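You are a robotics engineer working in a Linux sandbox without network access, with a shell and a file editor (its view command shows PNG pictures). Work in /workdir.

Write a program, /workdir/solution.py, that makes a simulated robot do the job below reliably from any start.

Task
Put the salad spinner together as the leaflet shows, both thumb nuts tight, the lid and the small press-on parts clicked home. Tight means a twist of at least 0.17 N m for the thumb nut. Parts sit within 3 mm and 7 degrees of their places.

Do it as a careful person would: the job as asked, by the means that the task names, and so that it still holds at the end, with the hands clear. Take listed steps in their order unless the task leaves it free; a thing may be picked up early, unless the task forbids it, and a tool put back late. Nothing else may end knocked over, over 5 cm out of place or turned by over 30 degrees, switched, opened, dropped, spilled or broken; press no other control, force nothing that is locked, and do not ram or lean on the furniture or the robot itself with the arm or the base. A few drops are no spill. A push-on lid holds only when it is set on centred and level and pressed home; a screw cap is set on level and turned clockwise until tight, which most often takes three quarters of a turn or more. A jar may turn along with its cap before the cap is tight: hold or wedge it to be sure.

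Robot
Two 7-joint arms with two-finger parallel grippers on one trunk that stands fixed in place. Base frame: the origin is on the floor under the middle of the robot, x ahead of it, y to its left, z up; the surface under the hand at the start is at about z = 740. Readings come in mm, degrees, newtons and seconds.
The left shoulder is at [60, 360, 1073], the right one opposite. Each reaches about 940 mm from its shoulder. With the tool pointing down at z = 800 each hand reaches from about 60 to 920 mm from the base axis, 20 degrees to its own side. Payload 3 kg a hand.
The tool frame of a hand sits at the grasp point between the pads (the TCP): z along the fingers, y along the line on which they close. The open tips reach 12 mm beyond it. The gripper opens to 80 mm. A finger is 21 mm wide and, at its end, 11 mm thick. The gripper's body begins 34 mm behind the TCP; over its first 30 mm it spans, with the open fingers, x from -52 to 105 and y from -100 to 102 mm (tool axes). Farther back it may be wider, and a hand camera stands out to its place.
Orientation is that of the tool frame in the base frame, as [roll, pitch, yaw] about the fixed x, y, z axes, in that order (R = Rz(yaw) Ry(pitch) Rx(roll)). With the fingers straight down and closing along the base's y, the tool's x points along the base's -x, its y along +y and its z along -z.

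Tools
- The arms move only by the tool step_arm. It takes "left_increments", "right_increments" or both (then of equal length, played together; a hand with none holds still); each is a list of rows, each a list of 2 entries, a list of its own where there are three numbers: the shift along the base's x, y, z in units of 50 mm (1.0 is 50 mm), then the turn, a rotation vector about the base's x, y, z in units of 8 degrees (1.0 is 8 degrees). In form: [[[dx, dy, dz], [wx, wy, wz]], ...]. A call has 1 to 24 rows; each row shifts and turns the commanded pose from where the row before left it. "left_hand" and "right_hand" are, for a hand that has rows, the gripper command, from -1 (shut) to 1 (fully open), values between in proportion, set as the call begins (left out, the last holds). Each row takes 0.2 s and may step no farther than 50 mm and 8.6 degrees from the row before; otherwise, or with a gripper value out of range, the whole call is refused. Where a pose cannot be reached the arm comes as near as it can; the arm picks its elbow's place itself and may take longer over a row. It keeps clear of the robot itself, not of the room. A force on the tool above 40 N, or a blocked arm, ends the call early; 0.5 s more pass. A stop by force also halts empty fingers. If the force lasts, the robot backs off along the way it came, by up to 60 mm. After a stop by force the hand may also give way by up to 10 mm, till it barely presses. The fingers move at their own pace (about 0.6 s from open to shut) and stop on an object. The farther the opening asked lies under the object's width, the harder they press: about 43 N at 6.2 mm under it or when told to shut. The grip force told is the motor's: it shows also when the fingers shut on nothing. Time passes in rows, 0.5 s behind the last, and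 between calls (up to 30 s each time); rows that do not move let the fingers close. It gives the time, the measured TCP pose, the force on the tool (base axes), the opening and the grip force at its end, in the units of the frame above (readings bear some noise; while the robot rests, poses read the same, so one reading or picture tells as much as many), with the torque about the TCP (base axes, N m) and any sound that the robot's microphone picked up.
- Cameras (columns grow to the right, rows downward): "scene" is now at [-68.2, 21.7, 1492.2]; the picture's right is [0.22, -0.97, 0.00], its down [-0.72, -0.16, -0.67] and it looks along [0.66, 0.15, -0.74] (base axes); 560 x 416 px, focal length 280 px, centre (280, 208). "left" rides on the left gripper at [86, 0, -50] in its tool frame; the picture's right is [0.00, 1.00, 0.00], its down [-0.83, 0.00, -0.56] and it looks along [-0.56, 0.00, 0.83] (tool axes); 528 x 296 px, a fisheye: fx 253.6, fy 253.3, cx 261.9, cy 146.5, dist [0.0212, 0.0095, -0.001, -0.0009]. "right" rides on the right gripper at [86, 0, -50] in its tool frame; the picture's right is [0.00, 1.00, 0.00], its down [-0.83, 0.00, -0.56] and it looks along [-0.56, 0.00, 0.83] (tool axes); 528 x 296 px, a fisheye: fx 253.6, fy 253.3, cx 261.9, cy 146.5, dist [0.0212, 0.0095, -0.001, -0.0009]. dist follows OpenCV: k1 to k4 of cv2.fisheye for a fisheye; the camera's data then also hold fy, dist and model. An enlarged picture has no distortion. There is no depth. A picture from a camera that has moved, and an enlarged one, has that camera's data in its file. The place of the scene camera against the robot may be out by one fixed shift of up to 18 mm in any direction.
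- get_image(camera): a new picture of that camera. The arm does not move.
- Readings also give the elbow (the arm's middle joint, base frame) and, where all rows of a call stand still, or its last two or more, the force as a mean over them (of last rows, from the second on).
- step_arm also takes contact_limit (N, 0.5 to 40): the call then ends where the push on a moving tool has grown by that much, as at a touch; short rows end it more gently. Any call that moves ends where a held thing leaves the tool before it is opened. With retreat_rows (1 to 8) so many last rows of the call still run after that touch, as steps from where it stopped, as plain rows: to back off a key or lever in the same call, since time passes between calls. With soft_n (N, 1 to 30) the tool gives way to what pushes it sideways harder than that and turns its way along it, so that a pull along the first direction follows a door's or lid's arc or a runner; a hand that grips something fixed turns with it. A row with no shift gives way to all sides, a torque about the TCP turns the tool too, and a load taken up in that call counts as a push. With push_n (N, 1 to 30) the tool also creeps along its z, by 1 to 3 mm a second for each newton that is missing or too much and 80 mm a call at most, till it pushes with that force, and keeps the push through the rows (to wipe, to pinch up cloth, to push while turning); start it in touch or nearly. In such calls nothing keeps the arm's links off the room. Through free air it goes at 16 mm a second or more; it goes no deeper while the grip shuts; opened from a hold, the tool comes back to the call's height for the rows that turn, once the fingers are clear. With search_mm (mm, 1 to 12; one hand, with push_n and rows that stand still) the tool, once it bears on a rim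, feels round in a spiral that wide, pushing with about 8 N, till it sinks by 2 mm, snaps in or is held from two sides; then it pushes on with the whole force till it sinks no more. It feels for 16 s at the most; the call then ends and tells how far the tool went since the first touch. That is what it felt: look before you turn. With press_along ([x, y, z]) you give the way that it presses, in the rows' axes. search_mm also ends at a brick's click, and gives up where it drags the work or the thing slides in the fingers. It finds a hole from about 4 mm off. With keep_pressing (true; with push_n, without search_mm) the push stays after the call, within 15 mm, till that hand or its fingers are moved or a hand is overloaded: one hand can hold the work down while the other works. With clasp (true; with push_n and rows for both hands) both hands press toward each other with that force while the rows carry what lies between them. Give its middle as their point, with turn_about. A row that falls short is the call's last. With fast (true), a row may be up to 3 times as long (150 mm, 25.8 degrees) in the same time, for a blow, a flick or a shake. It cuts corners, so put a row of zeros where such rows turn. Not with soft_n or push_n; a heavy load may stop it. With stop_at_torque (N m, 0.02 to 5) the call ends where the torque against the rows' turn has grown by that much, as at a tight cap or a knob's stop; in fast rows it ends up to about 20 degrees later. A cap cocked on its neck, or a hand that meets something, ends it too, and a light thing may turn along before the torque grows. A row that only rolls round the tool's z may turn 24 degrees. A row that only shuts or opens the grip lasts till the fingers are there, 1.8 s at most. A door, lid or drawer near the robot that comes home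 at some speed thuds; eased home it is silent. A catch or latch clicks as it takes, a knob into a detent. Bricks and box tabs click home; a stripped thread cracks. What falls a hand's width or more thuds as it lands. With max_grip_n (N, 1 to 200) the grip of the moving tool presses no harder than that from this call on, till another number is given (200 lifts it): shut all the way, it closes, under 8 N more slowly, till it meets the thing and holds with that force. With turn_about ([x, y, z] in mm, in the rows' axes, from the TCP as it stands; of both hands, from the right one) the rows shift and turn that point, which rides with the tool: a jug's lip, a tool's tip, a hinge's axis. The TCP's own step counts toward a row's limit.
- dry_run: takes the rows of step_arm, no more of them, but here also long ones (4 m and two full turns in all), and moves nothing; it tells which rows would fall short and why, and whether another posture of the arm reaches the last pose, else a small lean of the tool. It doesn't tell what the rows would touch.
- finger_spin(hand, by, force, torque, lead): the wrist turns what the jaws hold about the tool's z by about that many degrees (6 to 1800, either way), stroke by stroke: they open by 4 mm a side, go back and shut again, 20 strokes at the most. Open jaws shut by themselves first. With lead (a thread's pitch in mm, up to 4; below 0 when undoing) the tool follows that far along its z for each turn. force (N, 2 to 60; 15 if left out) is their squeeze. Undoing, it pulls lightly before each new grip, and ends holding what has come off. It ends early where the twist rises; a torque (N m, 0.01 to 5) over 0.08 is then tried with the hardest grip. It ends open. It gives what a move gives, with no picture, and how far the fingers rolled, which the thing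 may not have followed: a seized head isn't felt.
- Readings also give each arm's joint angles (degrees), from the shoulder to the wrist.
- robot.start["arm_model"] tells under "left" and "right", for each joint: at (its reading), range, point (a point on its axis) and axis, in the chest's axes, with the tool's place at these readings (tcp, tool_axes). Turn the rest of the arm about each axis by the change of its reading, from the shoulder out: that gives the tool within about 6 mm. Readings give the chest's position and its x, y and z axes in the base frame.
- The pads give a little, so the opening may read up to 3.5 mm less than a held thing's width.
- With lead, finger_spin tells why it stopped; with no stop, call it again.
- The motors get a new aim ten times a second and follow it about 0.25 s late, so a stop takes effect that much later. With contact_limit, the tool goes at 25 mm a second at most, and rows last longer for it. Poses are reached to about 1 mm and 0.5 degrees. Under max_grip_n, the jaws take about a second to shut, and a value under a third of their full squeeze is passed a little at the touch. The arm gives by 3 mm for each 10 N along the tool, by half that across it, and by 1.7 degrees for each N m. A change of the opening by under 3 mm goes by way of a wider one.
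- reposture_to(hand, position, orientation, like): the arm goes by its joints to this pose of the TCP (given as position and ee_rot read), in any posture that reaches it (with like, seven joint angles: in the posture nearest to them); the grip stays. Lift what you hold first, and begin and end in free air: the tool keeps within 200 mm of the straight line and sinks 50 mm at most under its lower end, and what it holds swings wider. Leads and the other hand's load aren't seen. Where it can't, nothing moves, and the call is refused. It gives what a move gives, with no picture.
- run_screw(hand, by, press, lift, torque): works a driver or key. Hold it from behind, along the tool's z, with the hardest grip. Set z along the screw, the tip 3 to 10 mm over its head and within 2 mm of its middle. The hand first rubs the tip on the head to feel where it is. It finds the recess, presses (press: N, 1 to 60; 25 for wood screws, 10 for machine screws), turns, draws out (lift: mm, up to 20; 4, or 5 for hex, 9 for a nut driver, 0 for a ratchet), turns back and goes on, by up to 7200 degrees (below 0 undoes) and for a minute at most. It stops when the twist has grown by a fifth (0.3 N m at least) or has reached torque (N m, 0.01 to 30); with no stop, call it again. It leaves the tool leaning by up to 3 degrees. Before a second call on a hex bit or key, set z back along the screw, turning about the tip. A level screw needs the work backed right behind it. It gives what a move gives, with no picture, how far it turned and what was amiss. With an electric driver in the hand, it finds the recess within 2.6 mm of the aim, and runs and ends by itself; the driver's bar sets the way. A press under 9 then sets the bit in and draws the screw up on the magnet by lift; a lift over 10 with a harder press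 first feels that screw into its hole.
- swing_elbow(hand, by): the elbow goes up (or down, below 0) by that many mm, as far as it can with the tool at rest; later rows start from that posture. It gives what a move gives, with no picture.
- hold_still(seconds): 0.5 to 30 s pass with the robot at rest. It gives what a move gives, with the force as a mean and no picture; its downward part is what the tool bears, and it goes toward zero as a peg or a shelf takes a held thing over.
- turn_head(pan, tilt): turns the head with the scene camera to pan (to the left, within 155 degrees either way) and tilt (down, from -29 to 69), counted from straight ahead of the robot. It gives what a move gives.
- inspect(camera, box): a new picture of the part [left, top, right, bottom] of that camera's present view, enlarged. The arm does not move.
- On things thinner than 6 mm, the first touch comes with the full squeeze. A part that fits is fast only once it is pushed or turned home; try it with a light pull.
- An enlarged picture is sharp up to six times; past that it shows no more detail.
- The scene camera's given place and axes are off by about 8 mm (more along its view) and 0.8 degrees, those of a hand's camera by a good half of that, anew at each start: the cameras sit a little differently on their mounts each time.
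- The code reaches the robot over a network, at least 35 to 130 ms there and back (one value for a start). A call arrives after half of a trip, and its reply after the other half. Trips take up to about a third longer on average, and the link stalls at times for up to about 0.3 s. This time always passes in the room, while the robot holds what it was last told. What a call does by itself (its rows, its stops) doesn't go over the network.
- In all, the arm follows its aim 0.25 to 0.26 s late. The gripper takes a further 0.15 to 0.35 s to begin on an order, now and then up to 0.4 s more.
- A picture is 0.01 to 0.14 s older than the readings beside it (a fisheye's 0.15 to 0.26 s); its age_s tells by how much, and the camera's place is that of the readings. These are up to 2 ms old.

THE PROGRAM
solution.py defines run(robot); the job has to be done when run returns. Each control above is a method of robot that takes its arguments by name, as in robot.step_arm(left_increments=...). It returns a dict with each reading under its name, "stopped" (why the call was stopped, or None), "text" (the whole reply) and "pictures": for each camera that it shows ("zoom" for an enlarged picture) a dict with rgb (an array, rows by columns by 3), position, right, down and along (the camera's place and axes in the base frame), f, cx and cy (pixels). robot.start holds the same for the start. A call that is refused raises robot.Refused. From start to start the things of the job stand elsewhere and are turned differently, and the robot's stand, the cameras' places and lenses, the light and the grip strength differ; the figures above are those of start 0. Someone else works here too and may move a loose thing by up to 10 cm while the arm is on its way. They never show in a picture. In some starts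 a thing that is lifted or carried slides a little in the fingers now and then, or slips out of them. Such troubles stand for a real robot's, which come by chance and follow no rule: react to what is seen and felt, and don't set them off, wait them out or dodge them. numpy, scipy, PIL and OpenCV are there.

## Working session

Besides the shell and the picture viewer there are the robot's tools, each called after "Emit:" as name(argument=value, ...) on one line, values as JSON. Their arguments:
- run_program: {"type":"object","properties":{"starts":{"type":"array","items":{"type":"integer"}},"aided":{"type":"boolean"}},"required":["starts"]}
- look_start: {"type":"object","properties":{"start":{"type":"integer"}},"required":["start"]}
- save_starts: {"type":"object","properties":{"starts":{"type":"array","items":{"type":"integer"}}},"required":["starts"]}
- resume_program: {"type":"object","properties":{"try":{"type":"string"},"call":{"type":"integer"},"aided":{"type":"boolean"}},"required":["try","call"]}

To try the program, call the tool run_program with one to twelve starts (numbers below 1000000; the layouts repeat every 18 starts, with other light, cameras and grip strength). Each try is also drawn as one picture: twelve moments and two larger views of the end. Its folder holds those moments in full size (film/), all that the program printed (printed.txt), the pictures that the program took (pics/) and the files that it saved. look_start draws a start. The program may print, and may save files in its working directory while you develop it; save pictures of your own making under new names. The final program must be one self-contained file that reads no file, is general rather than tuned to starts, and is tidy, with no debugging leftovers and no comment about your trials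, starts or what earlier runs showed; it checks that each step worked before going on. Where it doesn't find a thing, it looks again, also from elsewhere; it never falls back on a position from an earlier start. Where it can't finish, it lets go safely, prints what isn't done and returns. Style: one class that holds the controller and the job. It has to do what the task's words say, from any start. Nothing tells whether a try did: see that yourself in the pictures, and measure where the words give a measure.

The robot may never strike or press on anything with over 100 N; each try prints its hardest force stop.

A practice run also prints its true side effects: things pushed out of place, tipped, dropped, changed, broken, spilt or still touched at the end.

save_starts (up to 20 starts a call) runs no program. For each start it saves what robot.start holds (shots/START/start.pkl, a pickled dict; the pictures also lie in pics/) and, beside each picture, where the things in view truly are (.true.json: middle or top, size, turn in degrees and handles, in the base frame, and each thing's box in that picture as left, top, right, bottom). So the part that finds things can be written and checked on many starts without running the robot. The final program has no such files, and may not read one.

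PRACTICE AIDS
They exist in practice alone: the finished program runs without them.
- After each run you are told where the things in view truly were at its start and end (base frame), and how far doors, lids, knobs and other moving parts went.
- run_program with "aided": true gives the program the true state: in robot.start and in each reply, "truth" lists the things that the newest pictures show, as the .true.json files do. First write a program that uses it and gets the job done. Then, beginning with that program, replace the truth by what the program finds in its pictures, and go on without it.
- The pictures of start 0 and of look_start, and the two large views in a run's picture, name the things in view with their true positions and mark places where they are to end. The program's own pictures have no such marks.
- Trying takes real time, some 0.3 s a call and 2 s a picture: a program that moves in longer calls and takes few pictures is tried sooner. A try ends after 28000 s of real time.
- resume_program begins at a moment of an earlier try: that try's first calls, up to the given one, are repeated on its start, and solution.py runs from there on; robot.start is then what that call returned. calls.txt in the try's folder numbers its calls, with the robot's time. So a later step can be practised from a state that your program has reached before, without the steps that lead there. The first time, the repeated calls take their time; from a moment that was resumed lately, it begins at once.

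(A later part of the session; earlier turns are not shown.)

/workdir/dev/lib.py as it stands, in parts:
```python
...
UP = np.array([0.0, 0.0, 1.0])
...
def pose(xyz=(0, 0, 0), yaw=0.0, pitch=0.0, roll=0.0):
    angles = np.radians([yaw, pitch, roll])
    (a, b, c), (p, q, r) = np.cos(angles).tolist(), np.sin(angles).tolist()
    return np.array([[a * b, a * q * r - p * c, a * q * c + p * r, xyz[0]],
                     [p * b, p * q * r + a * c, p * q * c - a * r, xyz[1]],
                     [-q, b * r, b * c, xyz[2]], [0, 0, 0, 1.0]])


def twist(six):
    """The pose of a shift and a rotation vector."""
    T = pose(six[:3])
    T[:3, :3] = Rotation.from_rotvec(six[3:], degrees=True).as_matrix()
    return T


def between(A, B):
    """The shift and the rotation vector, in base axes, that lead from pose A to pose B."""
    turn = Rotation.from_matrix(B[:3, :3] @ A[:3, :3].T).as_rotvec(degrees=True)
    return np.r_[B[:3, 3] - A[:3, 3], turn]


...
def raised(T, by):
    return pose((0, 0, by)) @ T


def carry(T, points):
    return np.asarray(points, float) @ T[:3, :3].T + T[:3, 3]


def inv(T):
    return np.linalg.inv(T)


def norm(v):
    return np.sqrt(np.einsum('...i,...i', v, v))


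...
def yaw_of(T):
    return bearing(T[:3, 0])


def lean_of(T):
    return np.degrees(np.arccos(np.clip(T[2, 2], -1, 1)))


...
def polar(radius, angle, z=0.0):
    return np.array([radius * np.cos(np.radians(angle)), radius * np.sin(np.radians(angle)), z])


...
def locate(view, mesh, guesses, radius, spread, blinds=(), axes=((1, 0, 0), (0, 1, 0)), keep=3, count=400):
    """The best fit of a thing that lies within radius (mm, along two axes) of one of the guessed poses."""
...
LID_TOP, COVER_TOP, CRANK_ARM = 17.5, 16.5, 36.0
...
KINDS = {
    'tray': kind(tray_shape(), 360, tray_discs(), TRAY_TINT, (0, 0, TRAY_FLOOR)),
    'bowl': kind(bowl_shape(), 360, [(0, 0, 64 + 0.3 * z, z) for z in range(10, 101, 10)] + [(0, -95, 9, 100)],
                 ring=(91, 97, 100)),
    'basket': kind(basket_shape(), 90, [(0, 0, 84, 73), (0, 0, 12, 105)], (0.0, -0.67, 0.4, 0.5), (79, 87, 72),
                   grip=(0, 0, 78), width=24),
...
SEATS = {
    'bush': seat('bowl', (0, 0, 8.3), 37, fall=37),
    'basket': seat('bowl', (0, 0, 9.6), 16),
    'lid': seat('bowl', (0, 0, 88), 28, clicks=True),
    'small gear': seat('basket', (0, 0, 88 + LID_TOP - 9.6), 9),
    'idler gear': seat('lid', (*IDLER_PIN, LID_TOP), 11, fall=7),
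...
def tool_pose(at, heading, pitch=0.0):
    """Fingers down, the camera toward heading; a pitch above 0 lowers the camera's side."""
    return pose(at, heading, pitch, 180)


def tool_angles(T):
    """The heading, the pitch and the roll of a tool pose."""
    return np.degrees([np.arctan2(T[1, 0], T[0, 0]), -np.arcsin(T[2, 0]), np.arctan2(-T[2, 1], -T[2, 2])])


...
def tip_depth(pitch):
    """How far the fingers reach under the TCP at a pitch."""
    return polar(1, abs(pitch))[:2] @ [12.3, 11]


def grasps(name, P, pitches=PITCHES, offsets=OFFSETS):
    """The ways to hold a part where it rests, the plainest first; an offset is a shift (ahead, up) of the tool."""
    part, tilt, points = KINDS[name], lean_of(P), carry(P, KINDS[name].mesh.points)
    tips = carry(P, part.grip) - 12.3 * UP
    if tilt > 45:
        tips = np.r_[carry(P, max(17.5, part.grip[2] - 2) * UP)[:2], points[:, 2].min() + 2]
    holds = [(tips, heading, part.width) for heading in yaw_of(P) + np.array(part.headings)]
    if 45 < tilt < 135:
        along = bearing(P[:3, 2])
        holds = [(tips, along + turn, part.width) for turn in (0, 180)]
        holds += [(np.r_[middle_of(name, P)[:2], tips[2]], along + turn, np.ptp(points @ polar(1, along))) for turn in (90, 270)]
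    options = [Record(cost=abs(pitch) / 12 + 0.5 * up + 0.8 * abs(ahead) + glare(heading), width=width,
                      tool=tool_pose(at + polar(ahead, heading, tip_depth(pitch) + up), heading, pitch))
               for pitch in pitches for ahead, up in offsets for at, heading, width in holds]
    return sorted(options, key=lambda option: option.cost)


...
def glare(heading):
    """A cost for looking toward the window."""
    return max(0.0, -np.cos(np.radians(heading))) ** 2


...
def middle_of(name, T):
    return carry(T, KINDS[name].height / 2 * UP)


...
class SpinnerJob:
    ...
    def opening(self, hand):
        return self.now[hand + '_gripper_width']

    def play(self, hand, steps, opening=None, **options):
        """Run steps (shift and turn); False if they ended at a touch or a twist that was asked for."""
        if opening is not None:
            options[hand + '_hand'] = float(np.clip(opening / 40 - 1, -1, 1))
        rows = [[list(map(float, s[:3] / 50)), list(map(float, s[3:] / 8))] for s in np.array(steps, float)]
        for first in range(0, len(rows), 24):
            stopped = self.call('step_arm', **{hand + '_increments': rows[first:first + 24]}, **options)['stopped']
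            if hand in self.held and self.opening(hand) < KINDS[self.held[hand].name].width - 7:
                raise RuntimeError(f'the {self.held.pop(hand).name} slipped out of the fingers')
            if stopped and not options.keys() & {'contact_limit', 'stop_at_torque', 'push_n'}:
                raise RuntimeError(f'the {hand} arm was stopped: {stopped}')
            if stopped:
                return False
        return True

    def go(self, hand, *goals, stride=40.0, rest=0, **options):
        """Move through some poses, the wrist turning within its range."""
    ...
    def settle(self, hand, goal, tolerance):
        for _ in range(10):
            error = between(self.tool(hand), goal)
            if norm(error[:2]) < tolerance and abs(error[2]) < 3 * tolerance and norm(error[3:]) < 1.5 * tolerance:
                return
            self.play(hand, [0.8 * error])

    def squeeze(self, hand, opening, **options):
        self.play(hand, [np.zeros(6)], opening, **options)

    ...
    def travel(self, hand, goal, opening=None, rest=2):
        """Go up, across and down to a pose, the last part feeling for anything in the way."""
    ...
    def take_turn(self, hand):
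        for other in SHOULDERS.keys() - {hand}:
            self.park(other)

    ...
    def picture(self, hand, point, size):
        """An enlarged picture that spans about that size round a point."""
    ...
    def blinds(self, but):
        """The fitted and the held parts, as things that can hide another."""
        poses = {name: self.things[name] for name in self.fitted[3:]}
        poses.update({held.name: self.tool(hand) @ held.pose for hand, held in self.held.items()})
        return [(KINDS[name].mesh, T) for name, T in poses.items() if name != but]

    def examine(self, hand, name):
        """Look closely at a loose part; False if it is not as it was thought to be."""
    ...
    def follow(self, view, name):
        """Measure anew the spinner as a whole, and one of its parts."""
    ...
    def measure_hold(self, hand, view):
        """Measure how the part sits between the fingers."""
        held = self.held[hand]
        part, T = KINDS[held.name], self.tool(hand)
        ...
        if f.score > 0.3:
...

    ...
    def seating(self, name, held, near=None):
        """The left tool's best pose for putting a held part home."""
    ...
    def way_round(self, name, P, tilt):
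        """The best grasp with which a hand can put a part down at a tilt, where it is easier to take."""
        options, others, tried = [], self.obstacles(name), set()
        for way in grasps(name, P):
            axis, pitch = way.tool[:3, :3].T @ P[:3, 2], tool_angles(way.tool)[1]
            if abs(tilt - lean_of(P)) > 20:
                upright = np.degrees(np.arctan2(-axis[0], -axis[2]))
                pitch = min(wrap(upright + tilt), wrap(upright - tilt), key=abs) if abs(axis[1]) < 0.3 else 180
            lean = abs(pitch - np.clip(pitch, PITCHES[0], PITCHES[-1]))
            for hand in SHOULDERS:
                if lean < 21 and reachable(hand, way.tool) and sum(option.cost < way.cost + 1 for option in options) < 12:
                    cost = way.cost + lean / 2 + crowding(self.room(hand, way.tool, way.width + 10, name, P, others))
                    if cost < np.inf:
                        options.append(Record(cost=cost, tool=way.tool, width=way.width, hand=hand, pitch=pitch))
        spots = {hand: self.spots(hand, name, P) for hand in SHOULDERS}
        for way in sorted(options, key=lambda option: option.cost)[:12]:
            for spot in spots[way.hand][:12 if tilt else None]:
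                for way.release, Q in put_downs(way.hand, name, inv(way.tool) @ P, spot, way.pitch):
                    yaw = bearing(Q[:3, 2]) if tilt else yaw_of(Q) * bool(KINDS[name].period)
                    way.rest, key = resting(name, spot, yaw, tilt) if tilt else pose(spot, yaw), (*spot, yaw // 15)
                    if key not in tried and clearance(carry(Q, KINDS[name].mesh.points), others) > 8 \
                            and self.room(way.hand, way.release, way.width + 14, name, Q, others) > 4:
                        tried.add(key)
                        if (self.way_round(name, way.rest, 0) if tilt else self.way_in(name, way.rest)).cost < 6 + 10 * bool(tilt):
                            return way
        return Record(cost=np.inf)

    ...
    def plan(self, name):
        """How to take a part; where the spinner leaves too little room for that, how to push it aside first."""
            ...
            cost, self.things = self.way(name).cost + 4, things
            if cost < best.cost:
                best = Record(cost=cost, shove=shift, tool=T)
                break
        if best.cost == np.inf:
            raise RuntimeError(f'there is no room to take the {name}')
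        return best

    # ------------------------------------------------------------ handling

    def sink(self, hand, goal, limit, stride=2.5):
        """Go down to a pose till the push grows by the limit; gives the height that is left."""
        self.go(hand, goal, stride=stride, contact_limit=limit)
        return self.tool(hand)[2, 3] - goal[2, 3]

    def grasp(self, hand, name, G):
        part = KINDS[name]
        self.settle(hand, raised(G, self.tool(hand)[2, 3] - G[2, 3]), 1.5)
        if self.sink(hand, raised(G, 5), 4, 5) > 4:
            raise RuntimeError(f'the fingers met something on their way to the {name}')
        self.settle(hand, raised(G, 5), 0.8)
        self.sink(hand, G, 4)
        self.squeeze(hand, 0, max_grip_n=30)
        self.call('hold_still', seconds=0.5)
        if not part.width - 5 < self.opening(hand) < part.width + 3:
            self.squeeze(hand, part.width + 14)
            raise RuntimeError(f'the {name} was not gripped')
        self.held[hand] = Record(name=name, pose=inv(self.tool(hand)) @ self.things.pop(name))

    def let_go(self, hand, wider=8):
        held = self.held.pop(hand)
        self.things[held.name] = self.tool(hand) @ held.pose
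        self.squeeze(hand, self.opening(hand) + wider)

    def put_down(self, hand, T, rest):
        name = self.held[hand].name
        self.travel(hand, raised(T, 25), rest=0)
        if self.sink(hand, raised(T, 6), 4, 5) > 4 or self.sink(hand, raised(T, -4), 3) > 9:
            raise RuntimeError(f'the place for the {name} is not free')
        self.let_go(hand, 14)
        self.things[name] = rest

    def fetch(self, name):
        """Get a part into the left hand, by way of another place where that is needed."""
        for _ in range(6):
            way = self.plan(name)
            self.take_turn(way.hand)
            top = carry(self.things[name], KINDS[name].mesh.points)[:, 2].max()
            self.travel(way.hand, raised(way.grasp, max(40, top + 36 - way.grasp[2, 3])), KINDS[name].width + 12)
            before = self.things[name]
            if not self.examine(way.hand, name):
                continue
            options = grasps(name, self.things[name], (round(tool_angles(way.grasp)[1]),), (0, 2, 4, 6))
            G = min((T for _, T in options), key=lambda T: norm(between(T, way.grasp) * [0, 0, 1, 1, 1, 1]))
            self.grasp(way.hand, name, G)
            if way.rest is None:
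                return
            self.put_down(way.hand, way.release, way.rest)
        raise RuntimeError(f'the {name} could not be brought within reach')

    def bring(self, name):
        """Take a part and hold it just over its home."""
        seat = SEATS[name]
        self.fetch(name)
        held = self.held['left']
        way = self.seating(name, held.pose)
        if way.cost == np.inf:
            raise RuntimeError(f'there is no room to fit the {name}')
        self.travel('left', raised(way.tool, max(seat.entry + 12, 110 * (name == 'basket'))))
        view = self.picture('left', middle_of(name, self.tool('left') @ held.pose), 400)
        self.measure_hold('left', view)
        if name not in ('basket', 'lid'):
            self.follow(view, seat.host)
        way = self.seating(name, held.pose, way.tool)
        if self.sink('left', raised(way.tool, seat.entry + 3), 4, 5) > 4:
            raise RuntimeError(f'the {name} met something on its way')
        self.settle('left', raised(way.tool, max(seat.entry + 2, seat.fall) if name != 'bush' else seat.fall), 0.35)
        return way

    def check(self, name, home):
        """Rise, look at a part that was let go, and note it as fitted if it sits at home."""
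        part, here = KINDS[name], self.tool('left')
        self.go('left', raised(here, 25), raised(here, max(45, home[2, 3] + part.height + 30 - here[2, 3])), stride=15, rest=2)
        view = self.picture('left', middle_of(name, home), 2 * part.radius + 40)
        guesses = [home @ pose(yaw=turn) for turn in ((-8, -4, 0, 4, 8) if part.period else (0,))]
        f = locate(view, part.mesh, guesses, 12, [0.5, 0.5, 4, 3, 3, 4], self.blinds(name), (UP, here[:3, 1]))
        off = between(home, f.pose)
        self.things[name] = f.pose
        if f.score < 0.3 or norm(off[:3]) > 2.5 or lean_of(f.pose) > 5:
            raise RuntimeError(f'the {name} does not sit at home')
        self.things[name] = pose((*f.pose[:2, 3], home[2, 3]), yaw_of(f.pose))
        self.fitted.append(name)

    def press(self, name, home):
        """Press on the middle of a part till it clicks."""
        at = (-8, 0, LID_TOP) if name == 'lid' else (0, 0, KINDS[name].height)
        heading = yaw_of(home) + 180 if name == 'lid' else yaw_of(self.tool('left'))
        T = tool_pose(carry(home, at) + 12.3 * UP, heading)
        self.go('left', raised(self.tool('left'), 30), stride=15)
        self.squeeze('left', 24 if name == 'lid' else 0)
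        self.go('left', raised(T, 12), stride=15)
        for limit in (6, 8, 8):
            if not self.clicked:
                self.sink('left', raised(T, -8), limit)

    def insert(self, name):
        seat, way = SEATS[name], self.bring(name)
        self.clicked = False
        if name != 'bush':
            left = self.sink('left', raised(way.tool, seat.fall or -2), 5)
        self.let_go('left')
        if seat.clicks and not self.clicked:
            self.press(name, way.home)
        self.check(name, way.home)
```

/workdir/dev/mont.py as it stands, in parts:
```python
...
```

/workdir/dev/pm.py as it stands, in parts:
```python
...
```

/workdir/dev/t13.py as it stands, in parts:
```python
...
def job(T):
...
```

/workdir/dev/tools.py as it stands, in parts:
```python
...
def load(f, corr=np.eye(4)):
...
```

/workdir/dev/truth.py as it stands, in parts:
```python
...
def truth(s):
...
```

```bash
cd /workdir && python - <<'E'
import re
p='src/b_parts.py'; s=open(p).read()
s=s.replace("""    options = [Record(cost=abs(pitch) / 12 + 0.5 * up + 0.8 * abs(ahead) + glare(heading), width=width,
                      tool=tool_pose(at + polar(ahead, heading, tip_depth(pitch) + up), heading, pitch))""",
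"""    options = [Record(cost=abs(pitch) / 12 + 0.5 * up + 0.8 * abs(ahead) + glare(heading), width=width, pitch=pitch,
                      offset=(ahead, up), tool=tool_pose(at + polar(ahead, heading, tip_depth(pitch) + up), heading, pitch))""")
open(p,'w').write(s)
p='src/d_job.py'; s=open(p).read()
s=s.replace("""            if hand in self.held and self.opening(hand) < KINDS[self.held[hand].name].width - 7:""","""            if hand in self.held and self.opening(hand) < self.held[hand].width - 5:""")
s=s.replace("""            axis, pitch = way.tool[:3, :3].T @ P[:3, 2], tool_angles(way.tool)[1]""","""            axis, pitch = way.tool[:3, :3].T @ P[:3, 2], way.pitch""")
s=s.replace("""                        options.append(Record(cost=cost, tool=way.tool, width=way.width, hand=hand, pitch=pitch))""","""                        options.append(Record(**{**vars(way), 'cost': cost, 'hand': hand, 'last_pitch': pitch}))""")
s=s.replace("inv(way.tool) @ P, spot, way.pitch):","inv(way.tool) @ P, spot, way.last_pitch):")
i=s.index("    # ------------------------------------------------------------ handling")
s=s[:i]+'''    # ------------------------------------------------------------ handling

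    def sink(self, hand, goal, limit, stride=2.5):
        """Go down to a pose till the push grows by the limit; gives the height that is left."""
        self.go(hand, goal, stride=stride, contact_limit=limit)
        return self.tool(hand)[2, 3] - goal[2, 3]

    def grasp(self, name, way):
        hand, options = way.hand, grasps(name, self.things[name], [way.pitch], [way.offset])
        G = min((option.tool for option in options), key=lambda T: norm(between(T, way.tool)[3:]))
        self.settle(hand, raised(G, self.tool(hand)[2, 3] - G[2, 3]), 1.5)
        if self.sink(hand, raised(G, 5), 4, 5) > 4:
            raise RuntimeError(f'the fingers met something on their way to the {name}')
        self.settle(hand, raised(G, 5), 0.8)
        self.sink(hand, G, 4)
        self.squeeze(hand, 0)
        if not way.width - 6 < self.opening(hand) < way.width + 3:
            self.squeeze(hand, way.width + 14)
            raise RuntimeError(f'the {name} was not gripped')
        self.held[hand] = Record(name=name, width=self.opening(hand), pose=inv(self.tool(hand)) @ self.things.pop(name))

    def let_go(self, hand, wider=8):
        held = self.held.pop(hand)
        self.things[held.name] = self.tool(hand) @ held.pose
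        self.squeeze(hand, held.width + wider)

    def put_down(self, hand, T, rest):
        name = self.held[hand].name
        self.travel(hand, raised(T, 25), rest=0)
        if self.sink(hand, raised(T, 6), 4, 5) > 4 or self.sink(hand, raised(T, -4), 3) > 9:
            raise RuntimeError(f'the place for the {name} is not free')
        self.let_go(hand, 14)
        self.things[name] = rest

    def fetch(self, name):
        """Get a part into the left hand, by way of another place where that is needed."""
        for _ in range(8):
            way = self.plan(name)
            if way.shove is not None:
                self.shove(way)
                continue
            self.take_turn(way.hand)
            top = carry(self.things[name], KINDS[name].mesh.points)[:, 2].max()
            self.travel(way.hand, raised(way.tool, max(40, top + 36 - way.tool[2, 3])), way.width + 10)
            if self.examine(way.hand, name):
                self.grasp(name, way)
                if way.rest is None:
                    return
                self.put_down(way.hand, way.release, way.rest)
        raise RuntimeError(f'the {name} could not be brought within reach')

    def bring(self, name):
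        """Take a part and hold it just over its home."""
        seat = SEATS[name]
        self.fetch(name)
        held = self.held['left']
        way = self.seating(name, held.pose)
        if way.cost == np.inf:
            raise RuntimeError(f'there is no room to fit the {name}')
        self.travel('left', raised(way.tool, max(seat.entry + 12, 110 * (name == 'basket'))))
        view = self.picture('left', middle_of(name, self.tool('left') @ held.pose), 400)
        self.measure_hold('left', view)
        if name not in ('basket', 'lid'):
            self.follow(view, seat.host)
        way = self.seating(name, held.pose, way.tool)
        if self.sink('left', raised(way.tool, seat.entry + 3), 4, 5) > 4:
            raise RuntimeError(f'the {name} met something on its way')
        self.settle('left', raised(way.tool, max(seat.entry + 2, seat.fall) if name != 'bush' else seat.fall), 0.35)
        return way

    def check(self, name, home):
        """Rise, look at a part that was let go, and note it as fitted if it sits at home."""
        part, here = KINDS[name], self.tool('left')
        self.go('left', raised(here, 25), raised(here, max(45, home[2, 3] + part.height + 30 - here[2, 3])), stride=15, rest=2)
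        view = self.picture('left', middle_of(name, home), 2 * part.radius + 40)
        guesses = [home @ pose(yaw=turn) for turn in ((-8, -4, 0, 4, 8) if part.period else (0,))]
        f = locate(view, part.mesh, guesses, 12, [0.5, 0.5, 4, 3, 3, 4], self.blinds(name), (UP, here[:3, 1]))
        off = between(home, f.pose)
        self.things[name] = f.pose
        if f.score < 0.3 or norm(off[:3]) > 2.5 or lean_of(f.pose) > 5:
            raise RuntimeError(f'the {name} does not sit at home')
        self.things[name] = pose((*f.pose[:2, 3], home[2, 3]), yaw_of(f.pose))
        self.fitted.append(name)

    def press(self, name, home):
        """Press on the middle of a part till it clicks."""
        at = (-8, 0, LID_TOP) if name == 'lid' else (0, 0, KINDS[name].height)
        heading = yaw_of(home) + 180 if name == 'lid' else yaw_of(self.tool('left'))
        T = tool_pose(carry(home, at) + 12.3 * UP, heading)
        self.go('left', raised(self.tool('left'), 30), stride=15)
        self.squeeze('left', 24 if name == 'lid' else 0)
        self.go('left', raised(T, 12), stride=15)
        for limit in (6, 8, 8):
            if not self.clicked:
                self.sink('left', raised(T, -8), limit)

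    def insert(self, name):
        seat, way = SEATS[name], self.bring(name)
        self.clicked = False
        if name != 'bush':
            self.sink('left', raised(way.tool, seat.fall or -2), 5)
        self.let_go('left')
        if seat.clicks and not self.clicked:
            self.press(name, way.home)
        self.check(name, way.home)
'''
open(p,'w').write(s)
E
cat > dev/h.py <<'E'

import pickle, time, base64, zlib, traceback
np.set_printoptions(precision=1, suppress=True, linewidth=200)
TRUE = {'spinner bowl': 'bowl', 'pivot bush': 'bush', 'spinner basket': 'basket', 'spinner lid': 'lid', 'gear cover': 'cover', 'thumb nut': 'nut', 'drain stopper': 'stopper', 'brake button': 'button', 'spinner crank': 'crank', 'spinner grip': 'grip', 'axle cap': 'cap', 'gear tray': 'tray'}
KEEP = ('things', 'fitted', 'held', 'ground', 'leaflet', 'shoved', 'correction', 'n', 'mount')
class Dev(SpinnerJob):
    n = 0; verbose = False; log = None
    def __init__(self, robot):
        extra = 0
        if 'left' not in robot.start.get('pictures', {}) or 'left_position' not in robot.start:
            st = dict(robot.hold_still(seconds=0.5)); st['pictures'] = {h: robot.get_image(camera=h)['pictures'][h] for h in ('left', 'right')}
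            robot.start = st; extra = 3
        super().__init__(robot)
        self.log = open('log.txt', 'w')
        if 'STATE' in globals():
            self.__dict__.update(pickle.loads(zlib.decompress(base64.b64decode(STATE))))
        self.n += extra
    def note(self, *a): print(f'#{self.n} {self.now["clock"]:.0f}s', *a, file=self.log, flush=True)
    def save(self, tag=''):
        pickle.dump({k: getattr(self, k) for k in KEEP}, open('s%04d.pkl' % self.n, 'wb')); self.note('SAVED', tag)
    def call(self, control, **a):
        r = super().call(control, **a); self.n += 1
        if control == 'inspect':
            p = dict(r['pictures']['zoom']); p['state'] = {k: v for k, v in self.now.items() if k not in ('pictures', 'text', 'truth', 'arm_model')}; p['truth'] = r.get('truth'); p['hand'] = a['camera']; p['corr'] = self.correction.get(a['camera'])
            p['job'] = {k: getattr(self, k) for k in KEEP}
            pickle.dump(p, open('p%04d.pkl' % self.n, 'wb'))
        odd = {k: v for k, v in r.items() if not k.startswith(('left', 'right', 'chest', 'head', 'clock', 'text', 'truth', 'pictures', 'stopped in', 'stops so far')) and v}
        if odd.get('stopped'): odd['stopped'] = odd['stopped'].split(';')[0][:70]
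        h = a.get('hand') or a.get('camera') or ('left' if 'left_increments' in a or control != 'step_arm' else 'right')
        who = '<'.join(f.name for f in traceback.extract_stack()[-2::-1] if f.name in vars(SpinnerJob) and f.name not in ('play', 'go', 'call'))[:40]
        self.note(h[0], control if control != 'step_arm' else '', who, *self.reading(h), odd or '')
        return r
    def reading(self, h):
        L = self.now
        return L[h + '_position'], L[h + '_ee_rot'], 'F', L[h + '_force'], 'M', L[h + '_moment'], 'w', L[h + '_gripper_width']
    def say(self, h, tag='', *more): print(f'#{self.n}', tag, *self.reading(h), *more)
    def true(self, name):
        return [(t['centre'], t['foot_top_z'], t['yaw'], t['tilt']) for t in self.now.get('truth') or [] if TRUE.get(t['name'], t['name']) == name.rstrip(' 12')]
def show(T): return np.r_[T[:3, 3], Rotation.from_matrix(T[:3, :3]).as_euler('ZYX', degrees=True)]
CAL0 = {'left': twist(np.array([0.214, 2.633, 7.496, 0.063, 0.321, -0.211])), 'right': twist(np.array([-3.494, -1.775, -5.914, -0.387, 0.314, -0.148])), }
def _logged(fn):
    def wrapper(view, mesh, guesses, *a, **k):
        f = fn(view, mesh, guesses, *a, **k)
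        if JOB: JOB[0].note('   locate', [n for n in KINDS if KINDS[n].mesh is mesh][0], show(f.pose), 'moved', between(guesses[len(guesses) // 2], f.pose), 'score %.2f' % f.score, f.seen)
        return f
    return wrapper
JOB = []; locate = _logged(locate)
E
cat > dev/build.py <<'E'
import sys, glob, base64, zlib
src = ''.join(open(f).read() for f in sorted(glob.glob('/workdir/src/[a-z]_*.py')))
extra = ''
for f in sys.argv[1:]:
    if f.endswith('.py'): extra += open('/workdir/dev/' + f).read()
    else:
        if ':' in f:
            run, n = f.split(':'); f = glob.glob(f'/workdir/runs/{run}*/s%04d.pkl' % int(n))[0]; print(f)
        extra += '\nSTATE = %r\n' % base64.b64encode(zlib.compress(open(f, 'rb').read()))
open('/workdir/solution.py', 'w').write(src + extra)
open('/workdir/dev/lib.py', 'w').write(src)
compile(src + extra, 'solution.py', 'exec')
E
python dev/build.py
cat > dev/mk0.py <<'E'
from t13 import *
T = pickle.load(open('/workdir/runs/018_start0/truth.pkl', 'rb')); j = job(T)
j.things['bowl'] = pose((564.1, 288.6, 740), 83); j.things['lid'] = pose((564.1, 288.6, 828), 83); j.things['basket'] = pose((564.7, 288.8, 749.6), -98); j.things['bush'] = pose((564.1, 288.6, 748.3))
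CAL0 = {'left': twist(np.array([0.214, 2.633, 7.496, 0.063, 0.321, -0.211])), 'right': twist(np.array([-3.494, -1.775, -5.914, -0.387, 0.314, -0.148])), }
pickle.dump(dict(things=j.things, fitted=['bowl', 'bush', 'basket', 'lid'], held={}, ground=j.ground, leaflet=j.leaflet, shoved=np.zeros(3), correction=CAL0, n=115), open('/workdir/dev/s0.pkl', 'wb'))
E
cd dev && python mk0.py && cat > e9.py <<'E'
def run(robot):
    j = Dev(robot); JOB.append(j)
    for name in SEATS:
        if name not in j.fitted:
            try: j.insert(name)
            except RuntimeError as e: print(name, 'ERR', e, j.true(name)); break
            print(name, show(j.things[name]), j.true(name)); j.save(name)
            if name == 'cover': break
E
cd .. && python dev/build.py h.py e9.py dev/s0.pkl
```

```text
(no output)
```

Emit:
resume_program(try="015_start0", call=115, aided=true)

```text
start 0: the program ran to its end; ended at 312 s after 115 calls; force stops 0; side effects: none; picture: runs/019_start0/film.png
truly, at the start (base frame, mm): spinner bowl middle [566.0, 288.0, 790.0], turned 83.0 degrees; pivot bush middle [653.0, -65.0, 752.0], turned -131.0 degrees; spinner basket middle [757.0, 531.0, 792.0], turned -91.0 degrees; small gear middle [623.0, -221.0, 745.0], turned -13.0 degrees; idler gear middle [601.0, 114.0, 745.0], turned 67.0 degrees; large gear middle [660.0, 6.0, 768.0], turned -90.0 degrees; gear cover middle [745.0, -64.0, 758.0], turned -90.0 degrees; spinner crank middle [523.0, -245.0, 753.0], turned 53.0 degrees; spinner lid middle [541.0, 525.0, 778.0], turned 3.0 degrees; thumb nut middle [725.0, 136.0, 747.0], turned -64.0 degrees; thumb nut middle [483.0, 96.0, 747.0], turned 175.0 degrees; brake button middle [821.0, -114.0, 751.0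], turned 180.0 degrees; drain stopper middle [478.0, 144.0, 751.0], turned 56.0 degrees; axle cap middle [455.0, -128.0, 746.0], turned 134.0 degrees; spinner grip middle [846.0, 8.0, 750.0], turned 94.0 degrees; gear tray middle [645.0, -64.0, 749.0], turned -90.0 degrees
truly, at the end (base frame, mm): spinner bowl middle [567.0, 288.0, 790.0], turned 83.0 degrees; spinner basket middle [564.0, 289.0, 802.0], turned -98.0 degrees; idler gear middle [545.0, 309.0, 850.0], turned 73.0 degrees; large gear middle [571.0, 347.0, 869.0], turned -5.0 degrees; gear cover middle [574.0, 303.0, 859.0], turned 83.0 degrees; spinner crank middle [523.0, -245.0, 753.0], turned 53.0 degrees; spinner lid middle [564.0, 289.0, 866.0], turned 83.0 degrees; thumb nut middle [725.0, 136.0, 747.0], turned -64.0 degrees; thumb nut middle [483.0, 96.0, 747.0], turned 175.0 degrees; drain stopper middle [478.0, 144.0, 751.0], turned 56.0 degrees; axle cap middle [455.0, -128.0, 746.0], turned 134.0 degrees; spinner grip middle [846.0, 8.0, 750.0], turned 94.0 degrees; red napkin middle [616.0, -596.0, 762.0]; gear tray middle [645.0, -64.0, 749.0], turned -90.0 degrees; spinner leaflet middle [979.0, 293.0, 873.0], turned -89.0 degrees
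small gear [565.3 289.4 845.5 -97.5   0.    0. ] [([565.0, 289.0, 850.0], [845.0, 855.0], 82.0, 0)]
idler gear [545.7 308.8 845.5  12.8   0.    0. ] [([545.0, 309.0, 850.0], [845.0, 855.0], 73.0, 0)]
large gear [571.1 346.4 845.5  85.3   0.    0. ] [([571.0, 346.0, 869.0], [845.0, 893.0], -5.0, 0)]
cover [564.8 288.7 845.5  83.4   0.    0. ] [([574.0, 303.0, 859.0], [845.0, 872.0], 83.0, 0)]
```

```bash
cd /workdir && cut -c1-200 runs/019_start0/log.txt | sed 's/stopped in row/row/; s/the force on the tool changed/F/' | grep -v "travel<" | head -120; tail -3 runs/019_start0/calls.txt
```

```text
#123 139s r inspect picture<examine<fetch<bring<insert [622.4, -220.8, 794.3] [180.0, -0.2, -102.8] F [-0.4, -0.7, -0.1] M [-0.01, -0.01, 0.01] w 39.2 
#123 139s    locate small gear [ 623.6 -221.4  740.   167.9    0.     0. ] moved [ 0.6 -0.4  0.   0.   0.  77.9] score 0.62 287
#124 142s r  sink<grasp<fetch<bring<insert [624.0, -219.9, 759.9] [-179.7, 0.0, -102.3] F [0.0, 0.0, 0.1] M [-0.03, -0.02, 0.03] w 39.2 
#125 143s r  settle<grasp<fetch<bring<insert [623.1, -222.1, 759.5] [179.8, -0.2, -101.8] F [-0.2, 1.5, 0.2] M [-0.04, 0.0, -0.01] w 39.2 
#126 144s r  settle<grasp<fetch<bring<insert [623.5, -221.9, 759.8] [180.0, -0.2, -102.0] F [-0.5, -0.2, 0.1] M [-0.01, 0.01, -0.01] w 39.2 
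#127 145s r  sink<grasp<fetch<bring<insert [624.0, -220.5, 755.3] [-179.8, 0.5, -102.0] F [-0.5, -0.5, 0.0] M [0.02, 0.0, 0.01] w 39.2 
#128 146s r  squeeze<grasp<fetch<bring<insert [623.9, -220.4, 755.4] [-179.8, 0.5, -102.5] F [-0.5, -0.3, 0.2] M [0.0, -0.01, 0.04] w 28.1 
#133 155s r  sink<put_down<fetch<bring<insert [529.5, -119.9, 766.0] [179.9, -0.1, -122.6] F [-0.2, 0.2, -1.1] M [-0.01, -0.02, -0.04] w 28.1 
#134 157s r  sink<put_down<fetch<bring<insert [529.7, -119.5, 759.6] [179.9, 0.0, -122.6] F [0.3, -0.6, 0.7] M [0.02, 0.03, 0.0] w 28.1 {'stopped': 'row 5 (right hand): the force on the too
#135 158s r  squeeze<let_go<put_down<fetch<bring<inse [529.7, -119.5, 759.6] [179.9, 0.0, -123.1] F [-0.5, -0.3, -0.2] M [0.0, 0.02, -0.01] w 42.2 
#141 173s l inspect picture<examine<fetch<bring<insert [529.6, -120.3, 798.1] [-179.9, -0.1, -14.9] F [-0.2, 0.5, 0.1] M [0.02, 0.04, 0.01] w 38.2 
#141 173s    locate small gear [ 529.2 -120.2  744.   146.7    0.     0. ] moved [-0.8 -0.2  0.   0.   0.  56.7] score 0.61 278
#142 176s l  sink<grasp<fetch<bring<insert [528.6, -121.1, 764.1] [-179.8, -0.1, -15.4] F [0.7, 0.0, 0.4] M [0.0, 0.01, 0.0] w 38.2 
#143 176s l  settle<grasp<fetch<bring<insert [529.5, -120.9, 764.3] [-179.9, -0.1, -15.4] F [-0.7, -0.1, -0.2] M [0.02, -0.03, -0.04] w 38.2 
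#144 178s l  sink<grasp<fetch<bring<insert [528.7, -120.2, 759.0] [179.5, 0.1, -15.4] F [-0.5, -0.1, 0.6] M [0.05, 0.02, 0.02] w 38.2 
#145 179s l  squeeze<grasp<fetch<bring<insert [528.7, -120.3, 758.9] [179.5, 0.1, -15.4] F [0.3, -0.1, -0.9] M [0.02, -0.03, -0.01] w 28.1 
#150 188s l inspect picture<bring<insert [565.0, 288.3, 881.7] [179.4, 0.0, 99.9] F [0.2, 0.6, 1.4] M [-0.02, -0.01, 0.0] w 28.1 
#150 188s    locate small gear [565.4 289.1 866.9 -98.2   0.6  -0.3] moved [ 0.7  0.3  0.1  0.5  0.3 -0.2] score 0.60 249
#150 188s    locate lid [563.9 289.2 828.   83.3   0.    0. ] moved [-0.2  0.6  0.   0.   0.   0.3] score 0.56 267
#150 188s    locate basket [ 564.5  289.4  749.6 -109.7    0.     0. ] moved [  0.   0.   0.   0.   0. -12.] score 0.00 0
#151 190s l  sink<bring<insert [564.3, 288.2, 872.9] [179.3, 0.5, 100.4] F [0.1, 0.2, 0.4] M [0.03, -0.01, -0.01] w 28.1 
#152 190s l  settle<bring<insert [564.1, 288.2, 870.8] [179.3, 0.5, 100.4] F [0.0, -0.3, -0.1] M [0.02, 0.05, -0.02] w 28.1 
#153 191s l  settle<bring<insert [564.1, 288.1, 870.9] [179.3, 0.5, 100.4] F [-0.1, -0.7, -0.5] M [0.01, 0.03, -0.01] w 28.1 
#154 192s l  settle<bring<insert [564.1, 289.3, 871.0] [179.3, 1.0, 100.4] F [0.4, 0.5, -0.1] M [0.0, -0.02, 0.0] w 28.1 
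#155 193s l  settle<bring<insert [564.1, 288.4, 871.1] [179.3, 0.5, 100.4] F [0.6, 0.4, -0.6] M [0.0, -0.02, 0.0] w 28.1 
#156 195s l  sink<insert [564.9, 288.8, 860.1] [179.3, 0.5, 100.4] F [0.0, 0.5, 0.3] M [0.02, 0.01, 0.02] w 28.1 {'stopped': 'row 6 (left hand): F by as much'}
#157 196s l  squeeze<let_go<insert [565.2, 288.8, 860.1] [179.3, 0.5, 100.4] F [0.2, 0.4, 0.0] M [0.03, 0.0, 0.0] w 36.2 
#158 198s l  check<insert [565.6, 289.3, 906.0] [179.3, 0.5, 100.4] F [0.2, -0.1, 0.3] M [-0.03, -0.01, 0.01] w 36.2 
#159 198s l inspect picture<check<insert [565.6, 289.3, 906.0] [179.3, 0.5, 100.4] F [0.2, -0.1, 0.3] M [-0.03, -0.01, 0.01] w 36.2 
#159 198s    locate small gear [565.3 289.4 845.1 -97.5   0.7  -0.5] moved [ 0.8 -0.  -0.4  0.8  0.5  0.2] score 0.57 245
#159 198s SAVED small gear
#164 210s l inspect picture<examine<fetch<bring<insert [600.4, 114.6, 797.3] [-179.8, 0.1, -113.3] F [-0.2, -0.4, 0.4] M [-0.02, 0.0, 0.01] w 44.2 
#164 210s    locate idler gear [602.  114.8 740.    7.2   0.    0. ] moved [ 1.   0.8  0.   0.   0.  -4.8] score 0.58 271
#165 211s l  settle<grasp<fetch<bring<insert [601.6, 114.6, 797.4] [-179.8, 0.1, -112.7] F [0.8, 0.0, -0.7] M [0.01, -0.03, 0.04] w 44.2 
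#166 214s l  sink<grasp<fetch<bring<insert [601.4, 114.0, 761.1] [179.8, -0.2, -112.8] F [-0.6, 0.2, 0.3] M [-0.03, 0.03, -0.01] w 44.2 
#167 214s l  settle<grasp<fetch<bring<insert [602.6, 114.3, 761.0] [179.8, -0.2, -112.8] F [-0.1, 1.1, 0.4] M [-0.01, -0.02, -0.01] w 44.2 
#168 215s l  sink<grasp<fetch<bring<insert [602.2, 115.1, 756.4] [-179.8, 0.1, -112.8] F [0.2, 0.2, 0.3] M [0.03, -0.01, 0.04] w 44.2 
#169 217s l  squeeze<grasp<fetch<bring<insert [602.2, 115.1, 756.5] [-179.8, 0.1, -112.8] F [0.2, 0.2, 0.8] M [0.04, -0.02, 0.01] w 33.0 
#174 225s l inspect picture<bring<insert [545.8, 308.9, 884.5] [179.9, -0.1, -107.0] F [0.2, -0.9, 0.2] M [0.04, 0.01, 0.0] w 33.0 
#174 225s    locate idler gear [545.8 308.2 868.2  12.6   0.6  -0.1] moved [ 0.3 -0.3  0.2 -0.1  0.2 -0.4] score 0.62 246
#174 225s    locate lid [564.  288.3 828.   83.3   0.    0. ] moved [ 0.1 -0.9  0.   0.   0.  -0.1] score 0.64 278
#175 226s l  sink<bring<insert [546.0, 309.0, 876.0] [-179.7, 0.1, -107.0] F [-0.1, 0.1, -0.1] M [-0.01, 0.02, 0.01] w 33.0 
#176 227s l  settle<bring<insert [545.1, 309.2, 875.3] [-179.3, 0.4, -107.0] F [-1.5, 0.5, 0.1] M [0.01, 0.03, 0.03] w 33.0 
#177 228s l  settle<bring<insert [545.3, 308.8, 874.3] [-179.7, 0.1, -107.0] F [0.5, -0.2, -0.8] M [0.02, 0.01, -0.01] w 33.0 
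#178 229s l  settle<bring<insert [545.0, 310.0, 875.4] [-180.0, 0.5, -106.5] F [1.5, -0.2, 0.4] M [0.06, 0.0, 0.0] w 33.0 
#179 230s l  settle<bring<insert [546.3, 309.0, 874.4] [-179.7, 0.1, -107.0] F [0.2, 0.2, 0.3] M [0.02, -0.02, 0.0] w 33.0 
#180 230s l  settle<bring<insert [545.0, 310.1, 874.4] [-179.2, 0.3, -107.0] F [0.5, 0.1, 0.6] M [-0.01, 0.02, 0.02] w 33.0 
#181 231s l  settle<bring<insert [545.2, 309.0, 874.3] [180.0, 0.5, -106.6] F [-0.1, 0.0, -0.6] M [0.0, 0.01, 0.04] w 33.0 
#182 232s l  settle<bring<insert [546.1, 309.2, 875.2] [-179.7, 0.1, -106.5] F [0.7, 0.3, -0.1] M [0.01, 0.0, 0.0] w 33.0 
#183 233s l  settle<bring<insert [545.6, 309.2, 875.0] [-179.7, 0.1, -107.0] F [-0.8, 0.6, -0.3] M [0.0, 0.03, -0.01] w 33.0 
#184 234s l  sink<insert [544.9, 309.8, 869.0] [-179.5, 0.6, -107.0] F [1.8, 1.6, 1.2] M [0.0, -0.02, -0.04] w 33.0 
#185 235s l  squeeze<let_go<insert [544.9, 309.7, 868.9] [-179.5, 0.6, -107.0] F [-0.4, -1.3, 0.8] M [-0.03, -0.03, 0.02] w 41.4 
#186 237s l  check<insert [545.0, 309.2, 913.9] [-179.5, 0.6, -107.0] F [0.1, -0.7, 0.0] M [0.0, 0.06, 0.0] w 41.4 
#187 237s l inspect picture<check<insert [545.0, 309.2, 913.9] [-179.5, 0.6, -107.0] F [0.1, -0.7, 0.0] M [0.0, 0.06, 0.0] w 41.4 
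#187 237s    locate idler gear [545.7 308.8 845.   12.8   0.3  -0.3] moved [ 0.1  0.1 -0.5 -0.3  0.2  0. ] score 0.57 258
#187 237s SAVED idler gear
#193 251s l inspect picture<examine<fetch<bring<insert [659.6, 7.0, 828.3] [-180.0, -0.2, -29.8] F [-0.3, -0.2, -0.2] M [0.0, 0.0, 0.0] w 32.2 
#193 251s    locate large gear [660.1   6.3 744.   -0.1   0.    0. ] moved [  0.1   0.3   0.    0.    0.  -42.1] score 0.64 261
#194 254s l  sink<grasp<fetch<bring<insert [659.7, 6.7, 782.1] [180.0, -0.2, -30.3] F [0.0, 0.0, -0.4] M [-0.02, -0.02, -0.03] w 32.2 
#195 255s l  sink<grasp<fetch<bring<insert [660.7, 7.0, 776.1] [180.0, -0.2, -30.3] F [0.8, 0.7, 0.0] M [0.02, 0.03, 0.03] w 32.2 
#196 256s l  squeeze<grasp<fetch<bring<insert [660.8, 5.9, 776.6] [-180.0, 0.4, -29.9] F [-0.4, 0.2, 0.1] M [-0.06, -0.01, 0.02] w 20.4 
#201 263s l inspect picture<bring<insert [571.5, 346.6, 947.9] [180.0, 0.5, 55.0] F [0.5, -0.3, -0.3] M [0.01, -0.01, 0.01] w 20.4 
#201 263s    locate large gear [571.1 345.7 915.3  85.2   0.2   0. ] moved [ 0.1 -0.2 -0.  -0.1 -0.   0.4] score 0.65 193
#201 263s    locate lid [564.  288.8 828.   83.2   0.    0. ] moved [-0.   0.5  0.   0.   0.  -0. ] score 0.74 241
#202 265s l  sink<bring<insert [571.4, 346.7, 939.1] [-179.6, 0.2, 55.0] F [-0.7, 0.7, -1.1] M [-0.02, -0.04, -0.01] w 20.4 
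#203 266s l  settle<bring<insert [571.6, 347.6, 938.4] [179.8, 0.1, 54.6] F [-0.1, 0.4, -0.6] M [0.01, 0.07, 0.03] w 20.4 
#204 266s l  settle<bring<insert [571.7, 346.1, 937.4] [-179.8, 0.5, 54.6] F [-0.2, -0.4, -0.5] M [-0.02, 0.0, 0.02] w 20.4 
#205 267s l  settle<bring<insert [571.5, 347.3, 938.7] [-179.8, 0.5, 54.6] F [-0.9, -0.3, 0.0] M [-0.03, 0.02, -0.01] w 20.4 
#206 272s l  sink<insert [571.1, 347.0, 882.0] [179.9, 0.2, 55.1] F [0.9, -0.3, 0.6] M [0.0, 0.02, 0.02] w 20.4 
#207 274s l  sink<insert [571.1, 347.2, 877.5] [179.9, 0.2, 55.1] F [-1.0, -1.1, -0.3] M [-0.04, 0.02, -0.01] w 20.4 {'stopped': 'row 2 (left hand): F by as much
#208 275s l  squeeze<let_go<insert [571.1, 347.2, 877.5] [179.9, 0.2, 55.1] F [0.3, -0.4, 1.6] M [-0.02, 0.0, 0.0] w 28.6 
#209 277s l  check<insert [571.1, 346.9, 924.4] [179.9, 0.2, 55.1] F [0.1, 0.7, -0.3] M [-0.01, -0.01, -0.03] w 28.6 
#210 277s l inspect picture<check<insert [571.1, 346.9, 924.4] [179.9, 0.2, 55.1] F [0.1, 0.7, -0.3] M [-0.01, -0.01, -0.03] w 28.6 
#210 277s    locate large gear [571.1 346.4 844.4  85.3  -0.6  -0.4] moved [ 0.2  0.1 -1.1  0.6 -0.4  0.4] score 0.66 230
#210 277s SAVED large gear
#213 284s l inspect picture<examine<fetch<bring<insert [752.0, -50.4, 816.8] [179.9, 16.1, 89.8] F [-0.6, 0.1, 0.0] M [-0.01, 0.04, 0.0] w 29.6 
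#213 284s    locate cover [753.7 -48.5 744.  -89.9   0.    0. ] moved [ 1.1  0.5  0.   0.   0.  90.1] score 0.75 367
#214 286s l  settle<grasp<fetch<bring<insert [753.9, -48.6, 817.9] [179.9, 16.1, 89.9] F [-0.1, -0.4, -0.1] M [0.0, 0.02, 0.01] w 29.6 
#215 288s l  sink<grasp<fetch<bring<insert [753.9, -48.2, 781.1] [179.9, 16.1, 89.8] F [0.2, -0.2, 0.2] M [0.0, 0.0, 0.0] w 29.6 
#216 289s l  sink<grasp<fetch<bring<insert [754.1, -48.4, 777.8] [-179.7, 15.9, 90.4] F [0.4, 0.4, -0.3] M [0.01, 0.0, -0.02] w 29.6 
#217 290s l  squeeze<grasp<fetch<bring<insert [753.9, -48.2, 776.5] [-179.7, 15.9, 90.4] F [0.0, 0.0, 0.2] M [0.03, 0.0, -0.01] w 17.6 
#223 300s l inspect picture<bring<insert [563.6, 289.0, 946.9] [-179.7, 15.6, -96.0] F [-1.3, -0.1, 0.1] M [0.03, -0.03, -0.01] w 17.6 
#223 300s    locate cover [563.8 289.2 914.7  83.5   0.3   0.1] moved [-0.   0.1  0.3  0.   0.1 -0.2] score 0.84 298
#223 300s    locate lid [564.  288.3 828.   83.    0.    0. ] moved [ 0.  -0.4  0.   0.   0.  -0.2] score 0.85 209
#224 301s l  sink<bring<insert [562.8, 287.5, 938.7] [-179.4, 16.3, -96.6] F [0.1, -0.1, -1.5] M [-0.01, 0.02, -0.01] w 17.6 
#225 302s l  settle<bring<insert [564.1, 287.8, 938.6] [-179.7, 15.6, -96.7] F [-0.3, -0.7, -0.1] M [0.04, 0.0, -0.01] w 17.6 
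#226 307s l  sink<insert [564.4, 288.1, 880.7] [-179.9, 16.1, -96.1] F [-0.6, -0.1, -0.5] M [0.03, 0.01, 0.01] w 17.6 
#227 308s l  sink<insert [564.4, 288.6, 877.5] [-179.9, 16.1, -96.2] F [-0.2, -0.5, 0.8] M [-0.01, -0.06, -0.02] w 17.6 {'stopped': 'row 2 (left hand): F by as m
#228 310s l  squeeze<let_go<insert [564.4, 288.5, 877.6] [-179.9, 16.1, -96.2] F [0.4, 0.0, 0.1] M [0.01, 0.0, 0.01] w 25.6 
#229 312s l  check<insert [565.1, 288.0, 922.0] [-179.9, 16.1, -96.2] F [1.0, 0.7, 0.1] M [0.03, -0.01, 0.0] w 25.6 
#230 312s l inspect picture<check<insert [565.1, 288.0, 922.0] [-179.9, 16.1, -96.2] F [1.0, 0.7, 0.1] M [0.03, -0.01, 0.0] w 25.6 
#230 312s    locate cover [564.8 288.7 845.2  83.4  -0.   -0.1] moved [ 0.8  0.4 -0.3  0.  -0.1  0.4] score 0.83 290
#230 312s SAVED cover
228 309.7 s step_arm
229 311.5 s step_arm
230 311.6 s inspect
```

```bash
cd /workdir/dev && python pm.py 19 5 300
```

```text
(no output)
```

View /workdir/v/m.png

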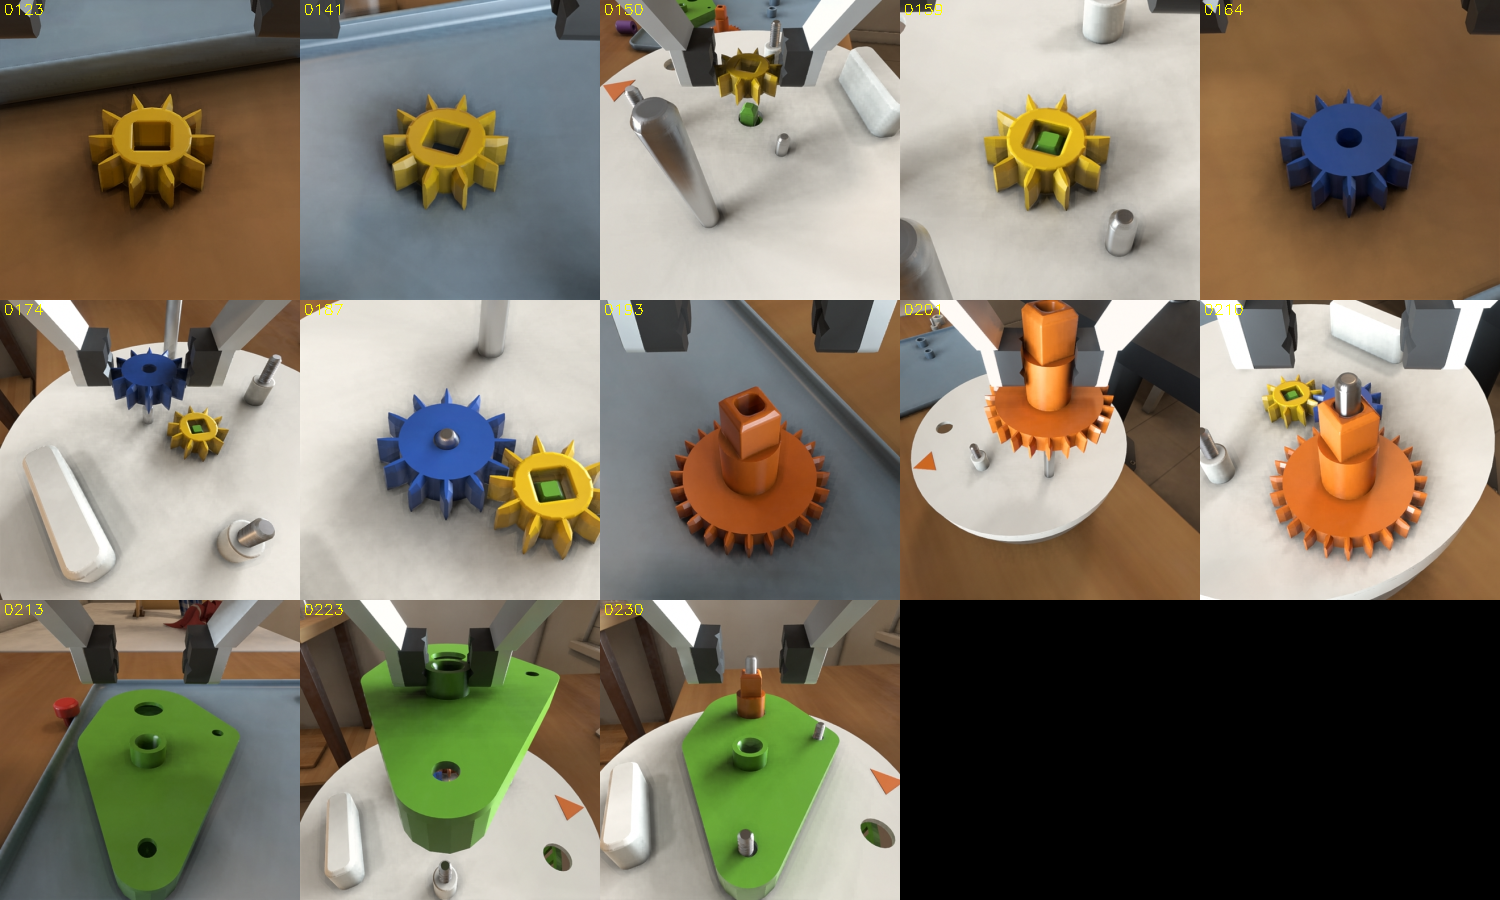

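```bash
cd /workdir && cat > dev/e9.py <<'E'
def run(robot):
    j = Dev(robot); JOB.append(j)
    way = j.bring('nut 1'); j.save('over')
    print('left', j.sink('left', raised(way.tool, -2), 4)); j.say('left', 'touch', j.true('nut'), show(way.tool)); j.save('touch')
    for k in range(3):
        r = j.call('finger_spin', hand='left', by=360, force=15, torque=0.25, lead=1.0)
        print(r['text'] if k == 0 else r['text'][:300]); j.say('left', 'spun', j.true('bowl'))
        v = j.picture('left', way.home[:3, 3], 80); print(j.true('nut'), j.true('bowl'))
E
python dev/build.py h.py e9.py 019:230
```

```text
/workdir/runs/019_start0/s0230.pkl
```

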